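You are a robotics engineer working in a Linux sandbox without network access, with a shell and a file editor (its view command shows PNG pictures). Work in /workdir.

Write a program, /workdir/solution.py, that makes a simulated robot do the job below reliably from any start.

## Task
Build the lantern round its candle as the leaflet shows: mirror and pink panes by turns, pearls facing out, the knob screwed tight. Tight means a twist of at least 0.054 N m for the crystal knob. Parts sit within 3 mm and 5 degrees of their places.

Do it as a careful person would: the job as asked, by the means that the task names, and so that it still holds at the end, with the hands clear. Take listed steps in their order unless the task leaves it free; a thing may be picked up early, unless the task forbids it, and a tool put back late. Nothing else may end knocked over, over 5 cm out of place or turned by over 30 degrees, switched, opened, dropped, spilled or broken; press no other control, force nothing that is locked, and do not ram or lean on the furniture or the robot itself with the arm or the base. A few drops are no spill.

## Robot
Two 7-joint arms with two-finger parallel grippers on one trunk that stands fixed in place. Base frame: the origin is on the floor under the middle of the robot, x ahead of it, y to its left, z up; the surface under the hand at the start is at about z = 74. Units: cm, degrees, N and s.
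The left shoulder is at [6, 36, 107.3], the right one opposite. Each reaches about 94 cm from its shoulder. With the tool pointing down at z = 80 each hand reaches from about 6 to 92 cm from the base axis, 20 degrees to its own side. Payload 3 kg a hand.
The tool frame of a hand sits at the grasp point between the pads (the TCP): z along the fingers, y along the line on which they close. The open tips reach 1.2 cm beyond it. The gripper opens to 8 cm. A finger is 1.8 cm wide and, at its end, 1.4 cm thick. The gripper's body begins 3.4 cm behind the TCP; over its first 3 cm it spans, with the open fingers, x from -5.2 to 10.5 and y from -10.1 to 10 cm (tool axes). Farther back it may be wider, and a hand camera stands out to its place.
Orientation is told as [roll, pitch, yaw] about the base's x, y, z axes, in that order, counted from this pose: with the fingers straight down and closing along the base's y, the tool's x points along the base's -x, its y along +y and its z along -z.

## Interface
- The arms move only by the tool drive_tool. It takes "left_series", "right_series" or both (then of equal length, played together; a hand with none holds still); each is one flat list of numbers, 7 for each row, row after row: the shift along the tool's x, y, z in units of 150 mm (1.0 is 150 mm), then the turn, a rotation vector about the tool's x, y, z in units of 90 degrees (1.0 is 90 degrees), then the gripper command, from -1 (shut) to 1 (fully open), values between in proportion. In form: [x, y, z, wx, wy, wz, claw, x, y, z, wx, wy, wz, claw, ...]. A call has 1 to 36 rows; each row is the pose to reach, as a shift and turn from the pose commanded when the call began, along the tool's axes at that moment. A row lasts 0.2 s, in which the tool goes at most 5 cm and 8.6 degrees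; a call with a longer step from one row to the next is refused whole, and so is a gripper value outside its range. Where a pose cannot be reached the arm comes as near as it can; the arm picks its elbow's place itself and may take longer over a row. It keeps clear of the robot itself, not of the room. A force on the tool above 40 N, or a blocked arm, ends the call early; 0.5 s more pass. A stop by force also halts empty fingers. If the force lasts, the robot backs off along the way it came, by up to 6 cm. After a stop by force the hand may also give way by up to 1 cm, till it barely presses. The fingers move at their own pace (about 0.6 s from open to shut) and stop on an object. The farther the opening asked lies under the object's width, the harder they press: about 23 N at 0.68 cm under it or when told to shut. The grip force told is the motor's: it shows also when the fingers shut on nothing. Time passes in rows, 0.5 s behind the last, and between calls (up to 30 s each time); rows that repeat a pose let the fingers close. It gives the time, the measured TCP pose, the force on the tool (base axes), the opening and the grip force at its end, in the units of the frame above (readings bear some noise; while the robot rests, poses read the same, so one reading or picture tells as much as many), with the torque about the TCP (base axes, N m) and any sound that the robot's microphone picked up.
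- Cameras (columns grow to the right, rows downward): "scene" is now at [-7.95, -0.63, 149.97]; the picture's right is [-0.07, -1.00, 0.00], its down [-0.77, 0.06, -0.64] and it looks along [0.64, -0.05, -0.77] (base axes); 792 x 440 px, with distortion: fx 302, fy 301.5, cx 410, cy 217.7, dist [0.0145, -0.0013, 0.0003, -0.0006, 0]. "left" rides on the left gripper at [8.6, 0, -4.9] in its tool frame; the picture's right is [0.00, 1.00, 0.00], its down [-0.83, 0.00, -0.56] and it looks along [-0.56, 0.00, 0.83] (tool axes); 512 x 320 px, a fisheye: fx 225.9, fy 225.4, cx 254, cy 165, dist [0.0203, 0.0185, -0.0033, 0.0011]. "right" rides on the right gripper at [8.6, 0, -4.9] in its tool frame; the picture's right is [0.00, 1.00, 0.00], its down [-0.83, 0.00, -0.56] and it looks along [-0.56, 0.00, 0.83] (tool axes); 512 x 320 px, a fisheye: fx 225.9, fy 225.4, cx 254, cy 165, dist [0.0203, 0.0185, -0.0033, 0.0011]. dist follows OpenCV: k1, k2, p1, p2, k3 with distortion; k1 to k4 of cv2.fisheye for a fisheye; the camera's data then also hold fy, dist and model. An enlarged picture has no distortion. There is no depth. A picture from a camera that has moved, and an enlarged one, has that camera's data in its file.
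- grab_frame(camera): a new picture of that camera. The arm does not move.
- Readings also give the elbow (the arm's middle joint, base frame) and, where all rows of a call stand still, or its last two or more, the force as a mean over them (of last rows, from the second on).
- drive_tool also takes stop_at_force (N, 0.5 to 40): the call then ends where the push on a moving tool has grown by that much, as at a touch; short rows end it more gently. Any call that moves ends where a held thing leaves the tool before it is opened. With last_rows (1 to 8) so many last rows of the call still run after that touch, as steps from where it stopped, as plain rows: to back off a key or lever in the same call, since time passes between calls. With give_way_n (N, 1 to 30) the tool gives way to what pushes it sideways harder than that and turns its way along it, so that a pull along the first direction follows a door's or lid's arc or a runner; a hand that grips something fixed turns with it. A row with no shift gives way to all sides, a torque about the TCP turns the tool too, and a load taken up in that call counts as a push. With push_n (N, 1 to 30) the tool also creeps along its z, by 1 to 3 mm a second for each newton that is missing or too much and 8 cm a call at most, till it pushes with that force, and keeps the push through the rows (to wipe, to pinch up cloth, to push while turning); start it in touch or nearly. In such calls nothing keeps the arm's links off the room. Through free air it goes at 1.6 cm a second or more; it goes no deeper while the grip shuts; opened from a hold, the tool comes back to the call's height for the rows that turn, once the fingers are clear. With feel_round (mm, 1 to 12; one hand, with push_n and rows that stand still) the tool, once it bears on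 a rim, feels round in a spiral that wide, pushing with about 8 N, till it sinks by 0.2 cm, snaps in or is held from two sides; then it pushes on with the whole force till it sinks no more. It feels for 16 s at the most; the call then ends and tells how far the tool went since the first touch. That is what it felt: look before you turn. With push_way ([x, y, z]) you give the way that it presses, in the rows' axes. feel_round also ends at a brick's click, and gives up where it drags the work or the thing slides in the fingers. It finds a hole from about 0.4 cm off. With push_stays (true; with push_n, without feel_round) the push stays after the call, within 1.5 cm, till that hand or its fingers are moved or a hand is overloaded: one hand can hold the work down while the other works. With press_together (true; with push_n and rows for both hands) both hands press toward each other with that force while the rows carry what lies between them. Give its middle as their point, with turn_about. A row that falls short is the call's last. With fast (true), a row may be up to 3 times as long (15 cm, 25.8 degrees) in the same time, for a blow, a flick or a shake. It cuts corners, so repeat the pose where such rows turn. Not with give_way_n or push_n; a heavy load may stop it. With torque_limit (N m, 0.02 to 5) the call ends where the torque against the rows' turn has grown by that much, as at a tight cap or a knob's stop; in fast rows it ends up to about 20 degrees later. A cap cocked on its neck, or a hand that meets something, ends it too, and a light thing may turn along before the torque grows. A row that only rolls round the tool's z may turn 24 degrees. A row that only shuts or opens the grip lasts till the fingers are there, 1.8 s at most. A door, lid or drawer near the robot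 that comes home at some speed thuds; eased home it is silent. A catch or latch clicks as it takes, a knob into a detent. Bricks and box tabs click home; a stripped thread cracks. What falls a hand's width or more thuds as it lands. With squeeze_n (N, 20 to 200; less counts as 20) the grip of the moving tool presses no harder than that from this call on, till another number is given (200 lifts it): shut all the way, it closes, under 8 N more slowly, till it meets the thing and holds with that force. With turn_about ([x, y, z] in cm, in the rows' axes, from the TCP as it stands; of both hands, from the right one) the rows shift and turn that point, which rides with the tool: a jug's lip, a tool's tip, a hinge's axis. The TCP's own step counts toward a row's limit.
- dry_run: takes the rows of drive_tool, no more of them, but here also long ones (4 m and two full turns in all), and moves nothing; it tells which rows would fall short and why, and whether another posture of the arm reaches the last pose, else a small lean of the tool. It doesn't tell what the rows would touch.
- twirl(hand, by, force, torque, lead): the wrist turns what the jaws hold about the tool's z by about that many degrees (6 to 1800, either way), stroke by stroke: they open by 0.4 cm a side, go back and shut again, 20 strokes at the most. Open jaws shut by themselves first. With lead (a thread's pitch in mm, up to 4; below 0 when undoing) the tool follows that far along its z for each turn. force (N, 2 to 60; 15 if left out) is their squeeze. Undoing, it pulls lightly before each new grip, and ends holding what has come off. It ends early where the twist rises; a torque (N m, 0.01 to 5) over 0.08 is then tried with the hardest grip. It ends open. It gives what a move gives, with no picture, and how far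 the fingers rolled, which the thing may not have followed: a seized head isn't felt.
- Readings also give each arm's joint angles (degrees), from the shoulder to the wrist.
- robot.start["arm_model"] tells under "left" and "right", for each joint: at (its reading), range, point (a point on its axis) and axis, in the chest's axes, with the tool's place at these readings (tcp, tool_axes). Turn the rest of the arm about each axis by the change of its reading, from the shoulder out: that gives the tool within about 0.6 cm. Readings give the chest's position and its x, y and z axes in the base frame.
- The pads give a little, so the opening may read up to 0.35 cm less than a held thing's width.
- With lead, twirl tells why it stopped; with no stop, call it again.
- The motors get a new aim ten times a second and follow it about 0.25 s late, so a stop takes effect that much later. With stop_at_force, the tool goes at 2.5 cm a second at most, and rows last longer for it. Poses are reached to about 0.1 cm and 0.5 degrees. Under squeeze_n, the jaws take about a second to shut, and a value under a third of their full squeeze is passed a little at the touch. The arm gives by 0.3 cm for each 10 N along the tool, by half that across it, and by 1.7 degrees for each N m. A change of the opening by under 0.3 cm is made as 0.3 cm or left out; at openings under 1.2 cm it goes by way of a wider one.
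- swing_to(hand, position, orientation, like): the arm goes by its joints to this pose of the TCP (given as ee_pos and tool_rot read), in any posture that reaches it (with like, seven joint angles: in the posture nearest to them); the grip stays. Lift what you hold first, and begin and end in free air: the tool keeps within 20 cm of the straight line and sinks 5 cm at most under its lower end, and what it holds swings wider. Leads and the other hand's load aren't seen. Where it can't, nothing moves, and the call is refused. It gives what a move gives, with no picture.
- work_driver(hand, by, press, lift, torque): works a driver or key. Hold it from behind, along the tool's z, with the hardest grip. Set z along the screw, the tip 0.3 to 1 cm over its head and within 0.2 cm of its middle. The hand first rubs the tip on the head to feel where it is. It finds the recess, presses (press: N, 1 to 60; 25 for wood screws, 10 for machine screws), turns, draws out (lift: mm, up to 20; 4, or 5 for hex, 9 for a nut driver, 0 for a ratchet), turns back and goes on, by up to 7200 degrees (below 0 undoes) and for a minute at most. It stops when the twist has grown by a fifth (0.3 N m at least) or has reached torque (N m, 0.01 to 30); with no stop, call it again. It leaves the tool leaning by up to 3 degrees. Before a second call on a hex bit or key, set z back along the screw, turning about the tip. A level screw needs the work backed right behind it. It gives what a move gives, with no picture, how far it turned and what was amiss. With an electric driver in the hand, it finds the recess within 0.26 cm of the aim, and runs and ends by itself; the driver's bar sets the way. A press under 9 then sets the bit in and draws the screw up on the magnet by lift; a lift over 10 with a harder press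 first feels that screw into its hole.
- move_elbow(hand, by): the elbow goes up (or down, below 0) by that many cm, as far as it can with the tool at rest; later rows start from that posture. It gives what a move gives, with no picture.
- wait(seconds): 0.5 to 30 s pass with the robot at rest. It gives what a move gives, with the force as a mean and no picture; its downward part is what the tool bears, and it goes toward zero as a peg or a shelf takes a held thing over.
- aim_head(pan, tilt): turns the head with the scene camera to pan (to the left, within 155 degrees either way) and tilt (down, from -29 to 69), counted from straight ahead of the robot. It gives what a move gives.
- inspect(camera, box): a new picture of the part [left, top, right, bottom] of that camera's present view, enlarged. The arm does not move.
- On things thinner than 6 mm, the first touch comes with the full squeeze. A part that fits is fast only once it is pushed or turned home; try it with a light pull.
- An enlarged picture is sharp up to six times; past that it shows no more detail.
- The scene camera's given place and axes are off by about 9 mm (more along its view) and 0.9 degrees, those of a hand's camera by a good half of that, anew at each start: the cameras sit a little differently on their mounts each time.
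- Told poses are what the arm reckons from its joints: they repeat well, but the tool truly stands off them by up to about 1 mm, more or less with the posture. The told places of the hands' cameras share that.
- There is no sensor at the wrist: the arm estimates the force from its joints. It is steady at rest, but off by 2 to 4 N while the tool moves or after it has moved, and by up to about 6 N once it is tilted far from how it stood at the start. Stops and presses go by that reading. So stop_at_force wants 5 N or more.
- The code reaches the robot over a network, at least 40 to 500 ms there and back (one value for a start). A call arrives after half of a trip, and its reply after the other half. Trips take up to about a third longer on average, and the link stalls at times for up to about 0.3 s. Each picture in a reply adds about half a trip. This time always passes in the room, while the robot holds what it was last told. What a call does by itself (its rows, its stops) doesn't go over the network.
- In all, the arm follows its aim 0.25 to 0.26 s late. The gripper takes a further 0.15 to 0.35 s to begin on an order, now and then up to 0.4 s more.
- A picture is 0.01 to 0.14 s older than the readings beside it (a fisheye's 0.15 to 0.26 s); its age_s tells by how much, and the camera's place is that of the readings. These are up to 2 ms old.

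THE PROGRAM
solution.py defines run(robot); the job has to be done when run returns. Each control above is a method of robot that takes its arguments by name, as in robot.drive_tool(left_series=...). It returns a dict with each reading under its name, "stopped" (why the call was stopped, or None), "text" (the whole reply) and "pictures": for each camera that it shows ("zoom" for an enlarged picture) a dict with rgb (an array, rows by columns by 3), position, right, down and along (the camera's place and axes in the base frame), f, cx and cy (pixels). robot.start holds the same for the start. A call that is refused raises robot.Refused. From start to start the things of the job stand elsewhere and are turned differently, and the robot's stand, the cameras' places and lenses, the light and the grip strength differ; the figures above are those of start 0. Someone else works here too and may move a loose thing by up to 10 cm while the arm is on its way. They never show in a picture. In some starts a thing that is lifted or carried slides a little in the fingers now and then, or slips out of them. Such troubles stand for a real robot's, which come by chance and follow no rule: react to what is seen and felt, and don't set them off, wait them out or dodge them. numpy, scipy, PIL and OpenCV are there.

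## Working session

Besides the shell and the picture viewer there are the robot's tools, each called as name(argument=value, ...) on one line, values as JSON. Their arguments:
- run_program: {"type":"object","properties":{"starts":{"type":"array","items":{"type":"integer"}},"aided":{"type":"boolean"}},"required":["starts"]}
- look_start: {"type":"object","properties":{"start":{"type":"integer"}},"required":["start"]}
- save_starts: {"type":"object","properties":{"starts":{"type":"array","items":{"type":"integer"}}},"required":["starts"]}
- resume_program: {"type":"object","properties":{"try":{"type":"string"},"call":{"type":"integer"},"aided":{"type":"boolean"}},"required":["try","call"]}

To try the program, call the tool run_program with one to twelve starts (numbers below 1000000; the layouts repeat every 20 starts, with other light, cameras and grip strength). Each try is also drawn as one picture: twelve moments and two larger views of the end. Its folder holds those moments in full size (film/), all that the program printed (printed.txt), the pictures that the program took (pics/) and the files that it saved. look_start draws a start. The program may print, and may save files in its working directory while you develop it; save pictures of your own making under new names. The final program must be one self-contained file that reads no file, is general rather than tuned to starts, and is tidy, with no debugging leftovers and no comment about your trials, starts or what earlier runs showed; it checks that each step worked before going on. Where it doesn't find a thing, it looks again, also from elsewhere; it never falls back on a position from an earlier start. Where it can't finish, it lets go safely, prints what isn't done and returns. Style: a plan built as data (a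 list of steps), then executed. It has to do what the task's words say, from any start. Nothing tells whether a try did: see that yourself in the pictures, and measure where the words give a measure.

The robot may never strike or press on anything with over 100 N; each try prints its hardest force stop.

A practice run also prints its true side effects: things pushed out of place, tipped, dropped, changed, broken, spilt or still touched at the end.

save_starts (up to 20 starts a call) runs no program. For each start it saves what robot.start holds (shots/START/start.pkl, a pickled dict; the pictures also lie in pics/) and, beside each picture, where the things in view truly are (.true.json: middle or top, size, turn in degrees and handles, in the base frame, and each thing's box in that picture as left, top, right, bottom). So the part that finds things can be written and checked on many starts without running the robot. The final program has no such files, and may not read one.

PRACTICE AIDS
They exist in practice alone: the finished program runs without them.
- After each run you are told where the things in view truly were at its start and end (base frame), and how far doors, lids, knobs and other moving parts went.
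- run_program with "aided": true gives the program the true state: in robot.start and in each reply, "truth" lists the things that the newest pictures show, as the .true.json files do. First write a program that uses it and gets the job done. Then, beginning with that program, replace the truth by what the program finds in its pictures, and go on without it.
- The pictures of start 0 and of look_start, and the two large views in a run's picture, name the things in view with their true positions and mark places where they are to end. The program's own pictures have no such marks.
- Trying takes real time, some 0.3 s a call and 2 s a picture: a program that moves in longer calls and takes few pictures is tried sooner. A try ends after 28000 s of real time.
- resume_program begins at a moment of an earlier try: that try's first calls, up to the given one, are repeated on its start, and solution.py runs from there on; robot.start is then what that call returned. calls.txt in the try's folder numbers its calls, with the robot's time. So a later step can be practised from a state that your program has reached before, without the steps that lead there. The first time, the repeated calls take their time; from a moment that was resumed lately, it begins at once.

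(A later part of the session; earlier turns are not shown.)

```bash
cd /workdir && ls && wc -l src/* && cat build.sh && cat dev/trace.py && cat dev/cheat.py
```

```text
__pycache__
build.sh
dev
layouts.txt
m.png
m2.png
m3.png
m_scene.png
pics
runs
shots
solution.py
src
start0
  132 src/1_geometry.py
  243 src/2_shapes.py
  294 src/3_vision.py
  176 src/4_robot.py
  534 src/5_job.py
 1379 total
#!/bin/bash
# ./build.sh            -> final solution.py ;  ./build.sh dev [extra.py] -> with logging hook
cd /workdir
cat src/*.py > dev/lantern.py
if [ "$1" = dev ]; then cat dev/lantern.py $2 dev/hook.py > solution.py; else cp dev/lantern.py solution.py; fi
python3 -m py_compile solution.py && wc -l solution.py


# ================= development trace
_TRACE, _DEPTH = [], [0]
def _plain(o):
    if isinstance(o, View): return dict(t='View', n=o.n, error=o.camera.error.copy(), doubt=o.camera.doubt, name=o.camera.name, screens=o.screens)
    if isinstance(o, Part): return dict(t='Part', kind=o.kind, pose=o.pose.copy(), doubt=o.doubt, riders=_plain(o.riders), share=o.share, count=o.count)
    if isinstance(o, Camera): return dict(t='Camera', name=o.name, error=o.error.copy())
    if isinstance(o, (list, tuple)): return type(o)(_plain(x) for x in o)
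    return o
_vi = View.__init__
def _view_init(self, *a, **k):
    _vi(self, *a, **k); self.n = PROXY.n
View.__init__ = _view_init
_NAMES = {'frame': 'lantern frame', 'stand': 'pane stand', 'candle': 'pillar candle', 'roof': 'lantern roof', 'knob': 'crystal knob', 'mirror pane': 'mirror pane', 'pink pane': 'pink pane'}
_MID = {'frame': (0, 0, 5), 'stand': (0, 0, 1.3), 'candle': (0, 0, 4.35), 'roof': (0, 0, 1.05), 'knob': (0, 0, -0.49), 'mirror pane': (0, -0.19, 0), 'pink pane': (0, -0.19, 0)}
def _err(p, truth):
    c = [o for o in truth or () if o['name'] == _NAMES[p.kind]]
    if not c: return None
    m = carry(p.pose, _MID[p.kind]); o = min(c, key=lambda o: np.linalg.norm(m - o['centre']))
    yaw = heading(p.pose[:, 0]) - o['yaw']
    if p.kind == 'knob': yaw = heading(p.pose[:, 2]) - o['yaw'] - 180 if o['tilt'] > 45 else 0
    yaw = 0 if p.kind == 'candle' else wrap(yaw, {'frame': 60, 'roof': 60, 'stand': 180}.get(p.kind, 360))
    return m - o['centre'], yaw, tilt_of(p.pose), o['tilt']
def _say(p):
    if p is None: return 'None'
    s = f'{p.kind} {p.share:.2f}/{p.count}'
    e = _err(p, PROXY.truth)
    return s + (f' err {e[0][0]:.2f} {e[0][1]:.2f} {e[0][2]:.2f} yaw {e[1]:.1f} tilt {e[2]:.1f}/{e[3]}' if e else f' at {p.place}')
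def _traced(name):
    f = globals()[name]
    def g(*a, **k):
        if _DEPTH[0]: return f(*a, **k)
        args = _plain(a); _DEPTH[0] += 1; t0 = _time.process_time()
        try: r = f(*a, **k)
        finally: _DEPTH[0] -= 1
        _TRACE.append((name, PROXY.n, args, _plain(r)))
        if name == 'scan': text = a[1] + ' ' + ' '.join(f'{s:.2f}@{p[0, 3]:.0f},{p[1, 3]:.0f}' for s, p in r)
        elif name == 'read_slot': text = f'{a[2]} ' + (_say(r.carried(a[1].pose)) if r else 'empty')
        elif name == 'measure_camera': text = f'{six_of(a[0].error)} {_say(r)}'
        else: text = ' | '.join(_say(p) for p in (r if isinstance(r, list) else [r]))
        print(f'   [{PROXY.n}] {name} {_time.process_time() - t0:.1f}s: {text}')
        return r
    globals()[name] = g
for _n in ('scan', 'identify', 'home_in', 'fit_pair', 'read_slot', 'measure_camera'): _traced(_n)
_feel = Hand.feel
def _feel2(self, goal, enough, **k):
    n = PROXY.n; r = _feel(self, goal, enough, **k)
    print(f'   [{PROXY.n}] feel {self.side} x{PROXY.n - n} short {r:.2f} (enough {enough:.2f}) at {place_of(self.tool)} t {self.link.readings["time_s"]}'); return r
Hand.feel = _feel2
_read_slot = read_slot
def read_slot(views, stand, slot):
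    _read_slot(views, stand, slot)
    at = carry(stand.pose, (*slot, 5.9))
    for o in PROXY.truth:
        if o['name'] in ('mirror pane', 'pink pane') and np.linalg.norm(o['centre'] - at) < 1.5:
            return Part(o['name'], shift(*slot, 5.9) @ turn(z=0 if abs(wrap(o['yaw'] - heading(stand.pose[:, 0]))) < 90 else 180))
```

```bash
cd /workdir && cat src/1_geometry.py src/2_shapes.py
```

```text
"""Build the mirror lantern: candle, three mirror panes, three pink panes, roof, knob.

Parts are found by fitting edge models to enlarged pictures. One hand carries a part while the
other hand's camera checks how it hangs in the fingers and where it has to go.
Units: cm, degrees, N. Poses are 4 x 4 matrices in the base frame.
"""
from copy import copy
from dataclasses import dataclass, replace
from itertools import product

import cv2
import numpy as np
from scipy.optimize import least_squares
from scipy.spatial.transform import Rotation

# ------------------------------------------------------------------ geometry

X, Y, Z = np.eye(3)
TAN30 = np.tan(np.pi / 6)
STAR = np.array([way / np.linalg.norm(way) for way in product((-1, 0, 1), repeat=3) if any(way)])


def shift(x=0.0, y=0.0, z=0.0):
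    matrix = np.eye(4)
    matrix[:3, 3] = x, y, z
    return matrix


def turn(x=0.0, y=0.0, z=0.0):
    """The turn by a rotation vector in degrees."""
    matrix = np.eye(4)
    matrix[:3, :3] = Rotation.from_rotvec([x, y, z], degrees=True).as_matrix()
    return matrix


def nudge(six):
    return shift(*six[:3]) @ turn(*six[3:])


def six_of(pose):
    return np.r_[pose[:3, 3], Rotation.from_matrix(pose[:3, :3]).as_rotvec(degrees=True)]


def between(first, second):
    """The second pose as seen from the first."""
    return np.linalg.solve(first, second)


def carry(pose, points):
    return np.asarray(points, float) @ pose[:3, :3].T + pose[:3, 3]


def place_of(pose):
    return pose[:3, 3].copy()


def placed(pose, place):
    moved = pose.copy()
    moved[:3, 3] = place
    return moved


def lifted(pose, height):
    return placed(pose, [*pose[:2, 3], height])


def heading(vector):
    return np.degrees(np.arctan2(vector[1], vector[0]))


def toward(angle):
    return turn(z=angle)[:3, 0]


def tilt_of(pose):
    return np.degrees(np.arccos(np.clip(pose[2, 2], -1, 1)))


def wrap(angle, period=360.0):
    return (angle + period / 2) % period - period / 2


def unit(vector):
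    return vector / (np.linalg.norm(vector, axis=-1, keepdims=True) + 1e-12)


def grid(reach, cell):
    """Offsets out to a reach along x, y and z, one to a cell."""
    steps = [np.arange(-round(side / cell), round(side / cell) + 1) * cell for side in reach]
    return np.stack(np.meshgrid(*steps), -1).reshape(-1, 3)


def apart(first, second):
    """The distance between two poses and the angle between their z axes."""
    return np.linalg.norm(place_of(first) - place_of(second)), tilt_of(between(first, second))


def span(first, second):
    """The distance between two places as seen from above."""
    return np.linalg.norm((np.asarray(first) - second)[..., :2], axis=-1)


def prism(outline, low, high):
    """A convex upright solid as rows of outward planes (normal, offset)."""
    outline = np.array(outline, float)[:, :2]
    sides = np.roll(outline, -1, 0) - outline
    normals = unit(np.c_[sides[:, 1], -sides[:, 0]])
    normals *= np.sign(((outline - outline.mean(0)) * normals).sum(1))[:, None]
    walls = np.c_[normals, np.zeros(len(outline)), (normals * outline).sum(1)]
    return np.r_[walls, [[0, 0, 1, high], [0, 0, -1, -low]]]


def block(x0, x1, y0, y1, z0, z1):
    return prism([(x0, y0), (x1, y0), (x1, y1), (x0, y1)], z0, z1)


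def carry_solids(pose, solids):
    turned = [planes[:, :3] @ pose[:3, :3].T for planes in solids]
    return [np.c_[normals, planes[:, 3] + normals @ pose[:3, 3]] for normals, planes in zip(turned, solids)]


def hidden(points, eye, solids):
    """Which points have a solid between themselves and the eye."""
    found = np.zeros(len(points), bool)
    for planes in solids:
        room = planes[:, 3] - 0.03 - points @ planes[:, :3].T
        rate = (eye - points) @ planes[:, :3].T
        cut = room / np.where(np.abs(rate) < 1e-9, 1e-9, rate)
        found |= np.where(rate < 0, cut, 0).max(1) < np.where(rate >= 0, cut, 1).min(1)
    return found


# ------------------------------------------------------------------ the parts

TABLE = 74.0            # about; the hand cameras measure it
MAT = 1.0               # thickness of the mat under candle, roof and knob
PLATE, FLOOR = 1.0, 1.2     # rim of the frame's base plate, and the level that candle and panes stand on
POST_TOP = 10.0
GROOVE = 4.8            # from the frame's axis to the middle of a pane
CANDLE_RADIUS, CANDLE_HEIGHT, FLAME_TOP = 2.25, 7.15, 8.7
PANE_WIDTH, PANE_HEIGHT, PANE_THICKNESS = 4.6, 10.6, 0.32
PEARL_HEIGHTS = (-1.8, 0, 1.8)      # over the pane's middle
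STAND_TOP, STAND_FLOOR = 2.6, 0.6
STAND_SLOTS = [(x, y) for y in (-6, 0, 6) for x in (-4, 4)]
EAVE = 2.8              # the roof's frame lies at its eaves, this far over its foot
ROOF_LEVEL = 12.0       # of the eaves, on the lantern
BOSS_WIDTH, BOSS_FOOT, BOSS_TOP, STUD_TOP = 2.8, 2.2, 4.0, 4.9
BALL_RADIUS, COLLAR_RADIUS, KNOB_FOOT = 1.37, 0.88, 2.35    # the knob's frame lies in its ball
KNOB_LEAN = 80.0        # of a knob that lies on its side


def circle(radius, z, count):
    angles = np.linspace(0, 2 * np.pi, count, endpoint=False)
    points = np.c_[radius * np.cos(angles), radius * np.sin(angles), np.full(count, float(z))]
    return points, np.c_[-np.sin(angles), np.cos(angles), np.zeros(count)]


def drum(radius, *heights):
    return np.vstack([circle(radius, z, 8)[0] for z in heights])


def hexagon(apothem, z):
    return circle(apothem / np.cos(np.pi / 6), z, 6)[0]


def rectangle(x, y, width, depth, z):
    return np.array([(x + a * width / 2, y + b * depth / 2, z) for a, b in ((-1, -1), (1, -1), (1, 1), (-1, 1))])


class Shape:
    """A part's edges in its own frame, and the convex solids that hide some of them.

    An edge sample is a row of point, direction and contrast. Contrast is 1 where the picture
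    gets brighter across the edge, -1 where it gets darker and 0 where that is not known.
    """

    def __init__(self, radius, low, high, rests=(), slack=(0, 0, 0), blur=0.035):
        self.radius, self.low, self.high = radius, low, high
        self.rests = rests          # the ways in which it may stand or lie on the table
        self.slack = slack          # how far its height, tilt and yaw may be from the nearest of those
        self.blur = blur            # how far its true edges may be from the samples
        self.samples = np.zeros((0, 7))
        self.solids, self.cylinders, self.balls = [], [], []

    @staticmethod
    def rows(points, directions, contrast=0):
        return np.c_[points, np.broadcast_to(directions, points.shape), np.full(len(points), contrast)]

    def line(self, start, end, count, contrast=0):
        start, end = np.array(start, float), np.array(end, float)
        points = start + (0.05 + 0.9 * (np.arange(count)[:, None] + 0.5) / count) * (end - start)
        self.samples = np.r_[self.samples, self.rows(points, unit(end - start), contrast)]

    def loop(self, corners, spacing):
        for start, end in zip(corners, np.roll(corners, -1, 0)):
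            self.line(start, end, max(1, round(np.linalg.norm(end - start) / spacing)))

    def ring(self, radius, z, count, pose=np.eye(4)):
        points, directions = circle(radius, z, count)
        self.samples = np.r_[self.samples, self.rows(carry(pose, points), directions @ pose[:3, :3].T)]

    def edges(self, eye):
        """The samples that an eye at this place sees, the outlines of round forms included."""
        rows = [self.samples]
        for radius, low, high, count in self.cylinders:
            spread = np.degrees(np.arccos(min(1, radius / (np.hypot(*eye[:2]) + 1e-9))))
            for side in (spread, -spread):
                foot = radius * toward(heading(eye) + side)
                rows.append(self.rows(foot + np.linspace(low, high, count)[:, None] * Z, Z))
        for centre, radius, count, cut in self.balls:
            sight = unit(eye - centre)
            across = unit(np.cross(sight, X if abs(sight[0]) < 0.9 else Y))
            axes = np.array([across, np.cross(sight, across), sight])
            ahead = radius ** 2 / np.linalg.norm(eye - centre)
            points, directions = circle(np.sqrt(radius ** 2 - ahead ** 2), ahead, count)
            outline = self.rows(centre + points @ axes, directions @ axes)
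            rows.append(outline[outline[:, :3] @ cut[:3] < cut[3]])
        rows = np.vstack(rows)
        return rows[~hidden(rows[:, :3], eye, self.solids)]


def frame_shape():
    """Six posts on a plate; each post is an inner and an outer lip with a groove between."""
    shape = Shape(6.9, 0, POST_TOP, [turn(z=yaw) for yaw in range(0, 60, 6)], (0.1, 0, 5))
    inner, outer, gap = 4.3, 5.305, 1.9
    for side in range(6):
        def at(out, along, z, side=side):
            return carry(turn(z=30 + 60 * side), (out, along, z))
        for way in (1, -1):
            for out, count, contrast in ((inner, 3, 1), (4.43, 3, -1), (5.17, 5, 1), (outer, 5, -1)):
                shape.line(at(out, way * gap, POST_TOP), at(out, way * out * TAN30, POST_TOP), count, contrast * way)
            for out, top, count in ((inner, 9.8, 8), (outer, 9.8, 8), (4.615, 9.1, 4), (4.99, 9.1, 4)):
                shape.line(at(out, way * gap, PLATE + 0.3), at(out, way * gap, top), count)
            shape.line(at(outer, way * gap, PLATE), at(outer, way * outer * TAN30, PLATE), 2)
            corners = ((inner, gap), (outer, gap), (outer, outer * TAN30), (inner, inner * TAN30))
            shape.solids.append(prism([at(out, way * along, 0) for out, along in corners], PLATE, POST_TOP))
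        shape.line(at(outer, outer * TAN30, PLATE + 0.3), at(outer, outer * TAN30, 9.8), 8)
    shape.loop(hexagon(6.0, PLATE), 0.6)
    shape.ring(2.64, 1.55, 24)
    return shape


def stand_shape():
    shape = Shape(12.0, 0, STAND_TOP, [turn(z=yaw) for yaw in range(0, 180, 4)], (0.1, 0, 4))
    shape.loop(rectangle(0, 0, 16, 18, STAND_TOP), 0.5)
    for x, y in STAND_SLOTS:
        shape.loop(rectangle(x, y, 4.72, 0.4, STAND_TOP), 0.8)
    shape.solids.append(block(-8, 8, -9, 9, 0, STAND_TOP))
    return shape


def candle_shape():
    shape = Shape(CANDLE_RADIUS, 0, FLAME_TOP, [shift(z=MAT), shift()], (0.3, 0, 0))
    shape.ring(CANDLE_RADIUS, CANDLE_HEIGHT - 0.03, 48)
    shape.ring(CANDLE_RADIUS - 0.01, 0, 48)
    shape.cylinders.append((CANDLE_RADIUS + 0.01, 0.3, CANDLE_HEIGHT - 0.3, 20))
    shape.solids.append(prism(circle(CANDLE_RADIUS, 0, 16)[0], 0, CANDLE_HEIGHT))
    return shape


def pane_shape(outline=True, mirror=False):
    """The pane's frame lies in its middle, x along its width; the pearls are on its -y face."""
    half_x, half_y, half_z = PANE_WIDTH / 2, PANE_THICKNESS / 2, PANE_HEIGHT / 2
    shape, upright = Shape(half_x, -half_z, half_z), turn(x=90)
    for y in (-half_y, half_y):
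        if outline:
            shape.loop(carry(upright, rectangle(0, 0, PANE_WIDTH, PANE_HEIGHT, -y)), 0.4)
        if mirror:
            shape.loop(carry(upright, rectangle(0, 0, PANE_WIDTH - 1.2, PANE_HEIGHT - 1.2, -y)), 0.8)
    for z in PEARL_HEIGHTS:
        shape.ring(0.49, half_y, 16, shift(z=z) @ upright)
        shape.balls.append((np.array([0, -0.06, z]), 0.5, 28, np.array([0, 1, 0, -half_y - 0.03])))
        shape.solids.append(np.r_[np.c_[STAR, 0.43 + STAR @ (0, -0.06, z)], [[0, 1, 0, -half_y + 0.03]]])
    if mirror:
        shape.solids.append(block(-half_x, half_x, -half_y, half_y, -half_z, half_z))
    return shape


def roof_shape():
    rests = [shift(z=EAVE + 0.6 * MAT) @ turn(z=yaw) for yaw in range(0, 60, 6)]
    shape = Shape(6.9, -EAVE, STUD_TOP, rests, (0.8, 11, 5))
    eaves, foot, top = hexagon(5.91, 0), hexagon(BOSS_WIDTH / 2, BOSS_FOOT), hexagon(BOSS_WIDTH / 2, BOSS_TOP)
    shape.loop(eaves, 0.45)
    shape.loop(foot, 0.45)
    shape.loop(top, 0.25)
    for eave, low, high in zip(eaves, foot, top):
        shape.line(eave, low, 8)
        shape.line(low, high, 4)
        shape.line(eave, eave - 2.0 * Z, 4)
    shape.cylinders.append((0.295, BOSS_TOP + 0.1, STUD_TOP - 0.3, 4))
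    slopes = unit(np.cross(np.roll(eaves, -1, 0) - eaves, foot - eaves))
    body = np.r_[prism(eaves, -2.2, BOSS_FOOT), np.c_[slopes, (slopes * eaves).sum(1)]]
    shape.solids += [body, prism(top, BOSS_FOOT, BOSS_TOP)]
    return shape


def knob_shape():
    upright = [shift(z=KNOB_FOOT)]
    lying = [shift(z=1.3) @ turn(z=yaw) @ turn(y=KNOB_LEAN) for yaw in range(0, 360, 15)]
    rests = [shift(z=height) @ rest for height in (MAT, 0) for rest in upright + lying]
    shape = Shape(1.6, -KNOB_FOOT, BALL_RADIUS, rests, (0.25, 0, 12), blur=0.07)
    shape.balls.append((np.zeros(3), BALL_RADIUS, 48, np.array([0, 0, -1, 1.05])))
    shape.cylinders.append((COLLAR_RADIUS, 0.1 - KNOB_FOOT, -1.3, 10))
    shape.ring(COLLAR_RADIUS - 0.01, -KNOB_FOOT, 36)
    shape.solids += [prism(circle(COLLAR_RADIUS, 0, 16)[0], -KNOB_FOOT, -1.0),
                     np.c_[STAR, np.full(len(STAR), 0.88 * BALL_RADIUS)]]
    return shape


def gripper_solids(opening):
    """Palm, pads and fingers in the tool frame, a little larger than they are."""
    half = opening / 2
    solids = [block(-5.3, 3.0, -10.2, 10.2, -12, -3.3)]
    for way in (1, -1):
        solids.append(block(-1, 1, way * (half - 0.05), way * (half + 1.55), -0.8, 1.3))
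        solids.append(block(-1.1, 1.1, way * (half + 0.8), way * (half + 2.3), -2.0, -0.5))
        solids.append(block(-1.2, 1.2, way * (half + 1.3), way * (half + 2.9), -3.4, -1.5))
    return solids


SHAPES = {
    "frame": frame_shape(), "stand": stand_shape(), "candle": candle_shape(), "roof": roof_shape(),
    "knob": knob_shape(), "mirror pane": pane_shape(mirror=True), "pink pane": pane_shape(),
    "pearls": pane_shape(outline=False),
}


@dataclass(eq=False)
class Part:
    """A part, its pose and how well the pictures bear that pose out."""
    kind: str
    pose: np.ndarray
    doubt: tuple = (0,) * 6     # of the pose, along and about the part's own axes
    riders: tuple = ()          # the parts that sit in or on it, with poses in its own frame
    share: float = 0.0          # of its visible edge samples, those that lie on an edge in the pictures
    count: int = 0              # visible edge samples

    @property
    def shape(self):
        return SHAPES[self.kind]

    @property
    def place(self):
        return place_of(self.pose)

    def carried(self, pose):
        return replace(self, pose=pose @ self.pose)

    def cargo(self):
        return [rider.carried(self.pose) for rider in self.riders]

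    def solids(self):
        return carry_solids(self.pose, self.shape.solids) + solids_of(self.cargo())

    def hull(self, margin=0.0):
        """Points on a drum round the part."""
        shape, up = self.shape, min(margin, 2)
        return carry(self.pose, drum(shape.radius + margin, shape.low - up, shape.high + up))

    def room(self, points):
        """How near the nearest of some points comes to the part or to its riders."""
        gaps = np.maximum(span(points, self.place) - self.shape.radius, points[:, 2] - self.hull()[:, 2].max())
        return min([gaps.min(), *(rider.room(points) for rider in self.cargo())])

    def loosened(self, aside, slack=None):
        """The part with the doubt of one that may have slid so far over the table."""
        up, tilt, yaw = self.shape.slack if slack is None else slack
        doubt = np.array([(aside, aside, up), (tilt, tilt, yaw)]) ** 2 @ self.pose[:3, :3] ** 2
        return replace(self, doubt=np.sqrt(doubt).ravel().round(3))


def solids_of(parts):
    return [solid for part in parts for solid in part.solids()]
```

```bash
cd /workdir && cat src/3_vision.py
```

```text
# ------------------------------------------------------------------ vision

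BINS = 12               # edge directions that the search tells apart
RIM_WHITENESS = 1.05    # a mirror's rim is at least this bright, compared with the stand
PEARL_SCORE = 0.21      # the least that the search makes of a pink pane's pearls
WORK_X, WORK_Y = (24, 84), (-62, 56)        # the part of the table that the hands can work on


def camera_pose(picture):
    axes = np.array([picture["right"], picture["down"], picture["along"]]).T
    pose = shift(*picture["position"])
    pose[:3, :3] = Rotation.from_matrix(axes).as_matrix()
    return pose


class Camera:
    """A camera's lens, and how it truly sits compared with what is told."""

    def __init__(self, name, picture):
        self.name, self.lens, self.error = name, picture, np.eye(4)
        self.doubt = 1.5        # of the places that it sees, till its error has been measured

    def box(self, told, points):
        """The part of the plain picture that shows these points."""
        lens, k = self.lens, self.lens["dist"]
        x, y, z = carry(np.linalg.inv(told @ self.error), points).T
        off = np.hypot(x, y) + 1e-9
        if lens["model"] == "fisheye":
            angle = np.arctan2(off, z)
            scale = angle * np.polyval([k[3], k[2], k[1], k[0], 1], angle ** 2) / off
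        else:
            scale = np.polyval([k[1], k[0], 1], (off / z) ** 2) / z
        pixels = np.c_[lens["cx"] + lens["f"] * x * scale, lens["cy"] + lens["fy"] * y * scale]
        size = np.array(lens["rgb"].shape[1::-1])
        low = np.clip(pixels.min(0), 0, size - 24)
        return [int(edge) for edge in (*low, *np.clip(pixels.max(0), low + 24, size))]


class View:
    """An enlarged picture, with the solids that stood in the way when it was taken."""

    def __init__(self, picture, camera, screens=()):
        self.camera, self.told, self.screens = camera, camera_pose(picture), list(screens)
        self.focal, self.centre = picture["f"], np.array([picture["cx"], picture["cy"]])
        self.rgb = picture["rgb"]
        self.size = np.array(self.rgb.shape[1::-1])
        self.image = cv2.GaussianBlur(16 * np.sqrt(self.rgb.astype(np.float32) + 8), (0, 0), 0.8)
        self.maps = {}

    @property
    def pose(self):
        return self.told @ self.camera.error

    def pixels(self, points):
        """Where points given in the camera's own frame show."""
        return self.centre + self.focal * points[..., :2] / np.maximum(points[..., 2:], 0.1)

    def scale(self, place):
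        """Pixels to a centimetre at a place."""
        return self.focal / np.linalg.norm(place - place_of(self.pose))

    def colours(self, points):
        at = self.pixels(carry(np.linalg.inv(self.pose), points)).astype(np.float32)
        return cv2.remap(self.rgb, at[None, :, 0], at[None, :, 1], cv2.INTER_LINEAR)[0]

    def outline(self, shape, pose, screens=()):
        """A part's visible samples, their places in the camera's frame and their picture normals."""
        eye, seen = place_of(self.pose), between(self.pose, pose)
        rows = shape.edges(carry(np.linalg.inv(pose), eye))
        rows = rows[~hidden(carry(pose, rows[:, :3]), eye, [*self.screens, *screens])]
        points = carry(seen, rows[:, :3])
        along = unit(self.pixels(carry(seen, rows[:, :3] + 0.01 * rows[:, 3:6])) - self.pixels(points))
        return rows, points, np.c_[-along[:, 1], along[:, 0]]

    def edge_maps(self, spread):
        """For each direction, the evidence of an edge within so many pixels, less the clutter there."""
        if not self.maps:
            dx, dy = (cv2.Sobel(self.image, cv2.CV_32F, *order) / 8 for order in ((1, 0), (0, 1)))
            best = (dx * dx + dy * dy).argmax(2)[..., None]
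            dx, dy = (np.take_along_axis(slope, best, 2)[..., 0] for slope in (dx, dy))
            size, angle = np.hypot(dx, dy), np.arctan2(dy, dx)
            grain = 2.5 * np.median(size) + 0.3
            strength = np.clip((size - grain) / (size + 2 * grain), 0, 1)
            self.maps[0] = [strength * np.cos(angle - b * np.pi / BINS) ** 16 for b in range(BINS)]
        if spread not in self.maps:
            disc = cv2.getStructuringElement(cv2.MORPH_ELLIPSE, (2 * spread + 1,) * 2)
            maps = np.array([cv2.dilate(layer, disc) for layer in self.maps[0]])
            maps[:, [0, -1]] = maps[:, :, [0, -1]] = 0
            self.maps[spread] = maps - 0.6 * maps.mean(0)
        return self.maps[spread]

    def nearest_edges(self, pixels, normals, contrast, reach):
        """How far along its normal each sample finds an edge, and that edge's strength."""
        steps = np.arange(-reach - 1, reach + 1.01, 0.5)
        profile = 0
        for aside in (-1.5, 0, 1.5):
            start = pixels + aside * np.c_[-normals[:, 1], normals[:, 0]]
            at = (start[:, None] + steps[:, None] * normals[:, None]).astype(np.float32)
            profile += cv2.remap(self.image, at[..., 0], at[..., 1], cv2.INTER_LINEAR,
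                                 borderMode=cv2.BORDER_REPLICATE) / 3
        slope, steps = profile[:, 2:] - profile[:, :-2], steps[2:-2]
        size = np.sqrt((slope ** 2).mean(2)) * (contrast[:, None] * slope.mean(2) >= 0)
        before, here, after = size[:, :-2], size[:, 1:-1], size[:, 2:]
        merit = (here >= before) * (here > after) * np.sqrt(here) * np.exp(-(steps / reach) ** 2)
        pick = np.arange(len(pixels)), merit.argmax(1)
        fine = 0.25 * (before - after)[pick] / np.minimum((before - 2 * here + after)[pick], -1e-6)
        return steps[pick[1]] + fine, here[pick] * (merit[pick] > 0)


def search(views, shape, poses, offsets, cell, screens=(), samples=160):
    """Try each pose moved by each offset; returns (score, pose) of each pose's best offset, best first."""
    found = []
    for pose in poses:
        scores = np.zeros(len(offsets))
        for view in views:
            _, points, normals = view.outline(shape, pose, screens)
            if len(points) < 12:
                continue
            some = np.unique(np.linspace(0, len(points) - 1, samples).astype(int))
            maps = view.edge_maps(max(1, round(0.6 * cell * view.scale(place_of(pose)))))
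            bins = np.round(np.arctan2(*normals[some].T[::-1]) / np.pi * BINS).astype(np.int32) % BINS
            moves = (offsets @ view.pose[:3, :3]).astype(np.float32)
            x, y, z = (moves[:, None, k] + points[some, k].astype(np.float32) for k in range(3))
            zoom = np.float32(view.focal) / np.maximum(z, 0.1)
            column, row = (np.clip(side * zoom + np.float32(middle + 0.5), 0, size - 1).astype(np.int32)
                           for side, middle, size in zip((x, y), view.centre, view.size))
            scores += maps.take((bins * view.size[1] + row) * view.size[0] + column).mean(1) / len(views)
        found.append((scores.max(), shift(*offsets[scores.argmax()]) @ pose))
    return sorted(found, key=lambda item: -item[0])


def edge_terms(view, part, screens, reach):
    """Rows of miss, weight, tolerance and hit limit (pixels), then slopes by the part's and the camera's pose."""
    rows, points, normals = view.outline(part.shape, part.pose, screens)
    pixels = view.pixels(points)
    inside = ((pixels > 4) & (pixels < view.size - 5)).all(1)
    rows, points, normals, pixels = rows[inside], points[inside], normals[inside], pixels[inside]
    if not len(rows):
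        return np.zeros((0, 16))
    scale = view.scale(part.place)
    reach = max(2, round(max(reach, 1.5 * part.shape.blur) * scale))
    offset, strength = view.nearest_edges(pixels, normals, rows[:, 6], reach)
    pull = np.c_[normals, -(normals * points[:, :2]).sum(1) / points[:, 2]] * view.focal / points[:, 2:]
    push = pull @ between(view.pose, part.pose)[:3, :3]
    limits = np.tile([reach / 4, max(1.0, part.shape.blur * scale)], (len(rows), 1))
    return np.c_[-offset, np.minimum(strength / 6, 1) * (strength > 1.2), limits,
                 push, np.radians(np.cross(rows[:, :3], push)), -pull, np.radians(np.cross(pull, points))]


def fit(views, parts, screens=(), reach=0.2, camera=None, camera_doubt=(0,) * 6):
    """Pull the parts' poses (and one camera's error) onto the pictures' edges, each within its doubt."""
    parts = [replace(part) for part in parts]
    doubt = np.concatenate([*(part.doubt for part in parts), camera_doubt]).astype(float)
    free, total = doubt > 0, np.zeros(len(doubt))
    stiffness = (3 / doubt[free]) ** 2
    for width in np.r_[np.geomspace(reach, 0.06, 5), 0.05, 0.05] if free.any() else [0.06]:
        others = [part.cargo() + parts[:index] + parts[index + 1:] for index, part in enumerate(parts)]
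        blocks = []
        for (index, part), view in product(enumerate(parts), views):
            terms = edge_terms(view, part, [*screens, *solids_of(others[index])], width)
            slopes = np.zeros((len(terms), len(doubt)))
            slopes[:, 6 * index:6 * index + 6] = terms[:, 4:10]
            slopes[:, -6:] = terms[:, 10:] * (view.camera is camera)
            blocks.append(np.c_[np.full(len(terms), index), terms[:, :4], slopes[:, free]])
        rows = np.vstack(blocks)
        (owner, misses, weights, tolerance, limit), slopes = rows[:, :5].T, rows[:, 5:]
        step = np.zeros(len(doubt))
        for _ in range(6):
            left = misses + slopes @ step[free]
            trust = weights / (tolerance ** 2 + left ** 2)
            step[free] = -np.linalg.solve(slopes.T @ (slopes * trust[:, None]) + np.diag(stiffness),
                                          slopes.T @ (trust * misses) + stiffness * total[free])
        total += step
        for index, part in enumerate(parts):
            part.pose = part.pose @ nudge(step[6 * index:6 * index + 6])
            hits = ((np.abs(left) < limit) & (weights > 0))[owner == index]
            part.share, part.count = hits.sum() / max(12, len(hits)), len(hits)
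        if camera:
            camera.error = camera.error @ nudge(step[-6:])
    return parts


def borne_out(view, part, screens=()):
    """The share of a part's edges that one picture shows at its pose."""
    return fit([view], [replace(part, doubt=(0,) * 6)], screens)[0].share


def home_in(views, part, screens=()):
    """Search the part's doubt from coarse to fine, then fit it."""
    shape, doubt = part.shape, np.array(part.doubt, float)
    doubt[:3] += max(view.camera.doubt for view in views)
    size = max(shape.radius, shape.high, -shape.low)
    cell = max(0.1, doubt[:3].max() / 8, np.radians(doubt[3:].max()) * size / 4)
    offsets, turned = np.zeros(3), np.zeros(3)
    reach, covers = doubt[:3], [*screens, *solids_of(part.cargo())]
    while True:
        for _ in range(2):
            steps = np.degrees(cell / size) * np.vstack([np.zeros(3), *(k * np.eye(3) for k in (1, -1, 2, -2))])
            turns = [step for step in turned + steps if (np.abs(step) <= doubt[3:] + 1e-6).all()]
            tried = offsets + grid(reach, cell)
            tried = tried[(np.abs(tried) <= doubt[:3] + cell / 2).all(1)]
            poses = [part.pose @ turn(*step) for step in turns]
            best = search(views, shape, poses, tried @ part.pose[:3, :3].T, cell, covers)[0][1]
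            offsets, turned = np.split(six_of(between(part.pose, best)), 2)
            reach = np.full(3, 3 * cell)
        if cell <= 0.1:
            return fit(views, [replace(part, pose=best, doubt=doubt)], screens, 0.15)[0]
        cell = max(0.1, cell / 2)
        reach = np.full(3, 4 * cell)


def fit_pair(views, anchor, part):
    """Fit two parts to the pictures of one hand and, last in the list, a picture of the other.

    The arms' reckonings differ a little, so the other hand's camera is first moved till it sees
    the anchor where the first one does.
    """
    anchor, seen = (home_in(some, anchor, part.solids()) for some in (views[:-1], views[-1:]))
    camera = views[-1].camera = copy(views[-1].camera)
    camera.error = between(views[-1].told, anchor.pose @ between(seen.pose, views[-1].pose))
    part = home_in(views, part, anchor.solids())
    return fit(views, [anchor, part], reach=0.1, camera=camera, camera_doubt=np.repeat((0.05, 0.1), 3))


def identify(views, kind, place, screens=()):
    """The pose of a part that rests near a place on the table, in whichever way fits the pictures best."""
    shape = SHAPES[kind]
    poses = [shift(*place) @ rest for rest in shape.rests]
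    found = search(views, shape, poses, grid((2, 2, 0), 0.25), 0.25, screens)
    parts = [home_in(views, Part(kind, pose).loosened(0.6), screens) for _, pose in found[:3]]
    return max(parts, key=lambda part: part.share)


def read_slot(views, stand, slot):
    """The pane in a slot of the stand, with its pose in the stand's frame; None if the slot is empty."""
    wood = carry(stand.pose, np.linspace(-8, 8, 17)[:, None] * Y + STAND_TOP * Z)

    def whiteness(view, points):
        return view.colours(points).min(1) / np.median(view.colours(wood).mean(1))

    def pearliness(pose):
        pearls = carry(stand.pose @ pose, [(0, -0.42, z) for z in PEARL_HEIGHTS])
        glass = carry_solids(stand.pose @ pose, SHAPES["mirror pane"].solids[-1:])
        return max(np.median(whiteness(view, pearls) * ~hidden(pearls, place_of(view.pose), glass)) for view in views)

    pose = max((shift(*slot, STAND_FLOOR + PANE_HEIGHT / 2) @ turn(z=yaw) for yaw in (0, 180)), key=pearliness)
    rim = carry(stand.pose @ pose, np.linspace(-2, 2, 15)[:, None] * X + PANE_HEIGHT / 2 * Z)
    if np.median([whiteness(view, rim) for view in views]) > RIM_WHITENESS:
        return Part("mirror pane", pose)
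    score, _ = search(views, SHAPES["pearls"], [stand.pose @ pose], grid((0.1, 0.1, 0), 0.1), 0.1)[0]
    return Part("pink pane", pose) if score > PEARL_SCORE else None


def measure_camera(camera, views, frames, level, level_doubt):
    """Find the camera's error from the poses at which several of its pictures show the frame."""
    seen = [between(view.pose, frame.pose) for view, frame in zip(views, frames)]
    start = shift(*frames[0].place[:2], level) @ turn(z=heading(frames[0].pose[:, 0]))

    def standing(guess):
        return start @ shift(*guess[6:9]) @ turn(z=guess[9])

    def misses(guess):
        poses = [view.told @ nudge(guess[:6]) @ pose for view, pose in zip(views, seen)]
        offsets = [six_of(between(standing(guess), pose)) / np.repeat((0.05, 0.3), 3) for pose in poses]
        return np.r_[np.ravel(offsets), guess[:6], guess[8] / level_doubt]

    guess = least_squares(misses, np.zeros(10), loss="soft_l1").x
    camera.error = nudge(guess[:6])
    frame = replace(frames[0], pose=standing(guess)).loosened(1, (level_doubt / 5, 0, 2))
    return fit(views, [frame], reach=0.15, camera=camera, camera_doubt=(1,) * 6)[0]


def scan(view, kind, middle, reach, screens=()):
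    """The likeliest poses (with scores) of a part that rests on the table within reach of a place."""
    shape, level = SHAPES[kind], middle[2]
    low, high = np.clip([middle[:2] - reach, middle[:2] + reach], *np.transpose([WORK_X, WORK_Y]))
    counts = np.ceil((high - low + 0.1) / (view.pose[2, 3] - level) * 4)
    tile, cell = (high - low) / counts, np.clip(shape.radius / 6, 0.25, 0.5)
    found = []
    for index in product(*map(np.arange, counts)):
        poses = [shift(*low + tile * np.add(index, 0.5), level) @ rest for rest in shape.rests]
        found += search([view], shape, poses, grid((*tile / 2, 0), cell), cell, screens, 120)[:2]
    return found


def likeliest(found, count=3):
    """The best poses among some (score, pose) pairs that lie well apart."""
    kept = []
    for _, pose in sorted(found, key=lambda item: -item[0]):
        if all(apart(pose, other)[0] > 2 for other in kept):
            kept.append(pose)
    return kept[:count]
```

```bash
cd /workdir && cat src/4_robot.py
```

```text
# ------------------------------------------------------------------ the robot

FINGERS_DOWN = np.diag([-1.0, 1.0, -1.0, 1.0])
WRIST_MIDDLE, WRIST_RANGE = -45.0, 164.0        # of the last joint
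HAND_LENGTH, WRIST_OFFSET = 21.0, 8.8           # from the TCP back to the last joint, and on to the wrist
ARM_REACH = 72.0        # from the shoulder to the wrist
FULL_OPENING = 8.0
TOUCH = 7.0             # the force at which a feeling move stops
HAND_HULL = np.vstack([list(product((-5.2, 3), range(-10, 11, 5), (-3.4, -10))),
                       list(product((5.5, 8, 10.5), (-3, 0, 3), (-3.4, -8))), drum(8, -16, -23, -30)])


class Trouble(Exception):
    """A step did not work; the text tells what is amiss."""


def tool_at(place, yaw, pitch=0.0):
    """Fingers down; with a pitch above 0 they lean toward the hand's camera."""
    return shift(*place) @ turn(z=yaw) @ turn(y=pitch) @ FINGERS_DOWN


def yaw_and_lean(tool):
    """A tool's turn as a yaw, followed by a lean about a level axis."""
    rotation = tool @ FINGERS_DOWN
    yaw = np.degrees(np.arctan2(rotation[1, 0] - rotation[0, 1], rotation[0, 0] + rotation[1, 1]))
    return yaw, six_of(turn(z=-yaw) @ rotation)[3:]


class Link:
    """The robot with its newest readings."""

    def __init__(self, robot):
        self.robot, self.readings = robot, robot.start

    def call(self, name, **arguments):
        try:
            reply = getattr(self.robot, name)(**arguments)
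        except self.robot.Refused as refusal:
            raise Trouble(f"{name} was refused: {refusal}") from refusal
        if "left_ee_pos" in reply:
            self.readings = reply
        return reply


class Hand:
    def __init__(self, link, side):
        self.link, self.side = link, side
        self.sign = 1 if side == "left" else -1
        self.camera = Camera(side, link.readings["pictures"][side])
        self.mount = between(self.tool, camera_pose(self.camera.lens))
        self.shoulder = np.add(link.readings["chest position"], link.readings["arm_model"][side]["point"][0])
        self.aim, self.gap = self.tool, FULL_OPENING
        self.load = None            # the part in the fingers, with its pose in the tool frame
        self.source = None          # the tool's pose when it took that part

    def reading(self, name):
        return self.link.readings[f"{self.side}_{name}"]

    @property
    def tool(self):
        pose = shift(*self.reading("ee_pos"))
        pose[:3, :3] = Rotation.from_euler("xyz", self.reading("tool_rot"), degrees=True).as_matrix()
        return pose @ FINGERS_DOWN

    @property
    def opening(self):
        return self.reading("opening")

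    def solids(self):
        return carry_solids(self.tool, gripper_solids(self.opening))

    def easy_yaw(self, place):
        """The yaw at which the wrist stands in the middle of its range."""
        return heading(np.asarray(place) - self.shoulder) + self.sign * WRIST_MIDDLE

    def strain(self, tool):
        """How far a pose turns the wrist from the middle of its range."""
        return abs(wrap(yaw_and_lean(tool)[0] - self.easy_yaw(place_of(tool))))

    def stretch(self, tool):
        """How far a pose lies beyond the arm's reach; below 0 within it."""
        x, y, z = carry(np.linalg.inv(tool), self.shoulder)
        return np.hypot(np.hypot(x, y) - WRIST_OFFSET, z + HAND_LENGTH) - ARM_REACH

    def path(self, goal, pace):
        """Poses from the present aim to a goal, the wrist turning the way that its range allows."""
        (yaw0, lean0), (yaw1, lean1) = yaw_and_lean(self.aim), yaw_and_lean(goal)
        start, end = place_of(self.aim), place_of(goal)
        easy = self.easy_yaw(start)
        now = easy + self.sign * (self.reading("joint angles")[6] - WRIST_MIDDLE)
        yaw0 = now + wrap(yaw0 - now)
        if abs(wrap(yaw1 - yaw0)) < 10 and np.linalg.norm((end - start)[:2]) < 5:
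            yaw1 = yaw0 + wrap(yaw1 - yaw0)
        else:
            yaw1 = self.easy_yaw(end) + wrap(yaw1 - self.easy_yaw(end))
        angle = abs(yaw1 - yaw0) + np.linalg.norm(lean1 - lean0)
        count = int(np.ceil(max(np.linalg.norm(end - start) / pace, angle / min(8, 4 * pace), 1)))
        return [shift(*start + share * (end - start)) @ turn(z=yaw0 + share * (yaw1 - yaw0))
                @ turn(*lean0 + share * (lean1 - lean0)) @ FINGERS_DOWN
                for share in np.arange(1, count + 1) / count]

    def series(self, poses):
        claw = 2 * self.gap / FULL_OPENING - 1
        rows = [(*six_of(between(self.aim, pose)) / (15, 15, 15, 90, 90, 90), claw) for pose in poses]
        return {f"{self.side}_series": [float(number) for row in rows for number in row]}

    def drive(self, poses, **options):
        """Play poses as rows; returns the reply of the last call made."""
        while poses:
            count = next((k for k, pose in enumerate(poses)
                          if k == 36 or np.linalg.norm(six_of(between(self.aim, pose))[3:]) > 165), len(poses))
            reply = self.link.call("drive_tool", **self.series(poses[:count]), **options)
            self.aim, poses = poses[count - 1], poses[count:]
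            miss = six_of(between(self.aim, self.tool))
            if reply["stopped"] or np.linalg.norm(miss[:3]) > 0.5 or np.linalg.norm(miss[3:]) > 1.5:
                self.aim = self.tool
            if reply["stopped"]:
                break
        return reply

    def move(self, goal, pace=4.0, rest=0, leeway=1.0):
        """Go straight to a goal through free air."""
        poses = self.path(goal, pace)
        reply = self.drive(poses + poses[-1:] * rest)
        self.aim = self.aim @ nudge(0.3 * six_of(between(self.aim, self.tool)))
        miss = six_of(between(goal, self.tool))
        if reply["stopped"] or np.linalg.norm(miss[:3]) > leeway or np.linalg.norm(miss[3:]) > 3 * leeway:
            why = reply["stopped"] or "it is out of reach"
            raise Trouble(f"the {self.side} hand did not get to {place_of(goal).round()}: {why}")

    def feel(self, goal, enough, pace=0.5):
        """Go toward a goal till the tool is near enough or bears on something; returns how far short it is."""
        short = np.inf
        for _ in range(5):
            self.drive(self.path(goal, pace), stop_at_force=TOUCH)
            before, short = short, np.linalg.norm(place_of(goal) - place_of(self.tool))
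            if short < enough or before - short < 0.1:
                break
        return short

    def travel(self, goal, height, rest=0, leeway=1.0):
        """Rise to a safe height, cross over there and come down on the goal."""
        if self.aim[2, 3] < height - 0.5:
            self.move(lifted(self.aim, height), leeway=5)
        if goal[2, 3] < height - 0.5:
            self.move(lifted(goal, height), leeway=max(leeway, 2))
        self.move(goal, rest=rest, leeway=leeway)

    def fingers(self, gap):
        """Set the opening; 0 grips as hard as the hand can."""
        self.gap = min(gap, FULL_OPENING)
        self.drive([self.aim] * 3)

    def viewpoint(self, target, distance, yaw, pitch=0.0, angle=26.0):
        """The tool pose whose camera sees a target at an angle from the fingers' direction.

        Where that is out of reach, the pose leans about the target toward the shoulder.
        """
        sight = np.array([-np.sin(np.radians(angle)), 0, np.cos(np.radians(angle))])
        pose = tool_at(np.zeros(3), yaw, pitch) @ shift(*-place_of(self.mount) - distance * sight)
        axis = unit(np.cross(Z, self.shoulder - target))
        poses = [shift(*target) @ turn(*lean * axis) @ pose for lean in range(0, 25, 3)]
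        return next((pose for pose in poses if self.stretch(pose) < -2), poses[-1])

    def look(self, points, screens):
        """An enlarged picture of some points, taken once the arm has come to rest."""
        for _ in range(5):
            before = self.tool
            self.link.call("wait", seconds=0.5)
            if np.abs(six_of(between(before, self.tool)) / np.repeat((0.025, 0.15), 3)).max() < 1:
                break
        box = self.camera.box(self.tool @ self.mount, points)
        picture = self.link.call("inspect", camera=self.side, box=box)["pictures"]["zoom"]
        return View(picture, self.camera, screens)
```

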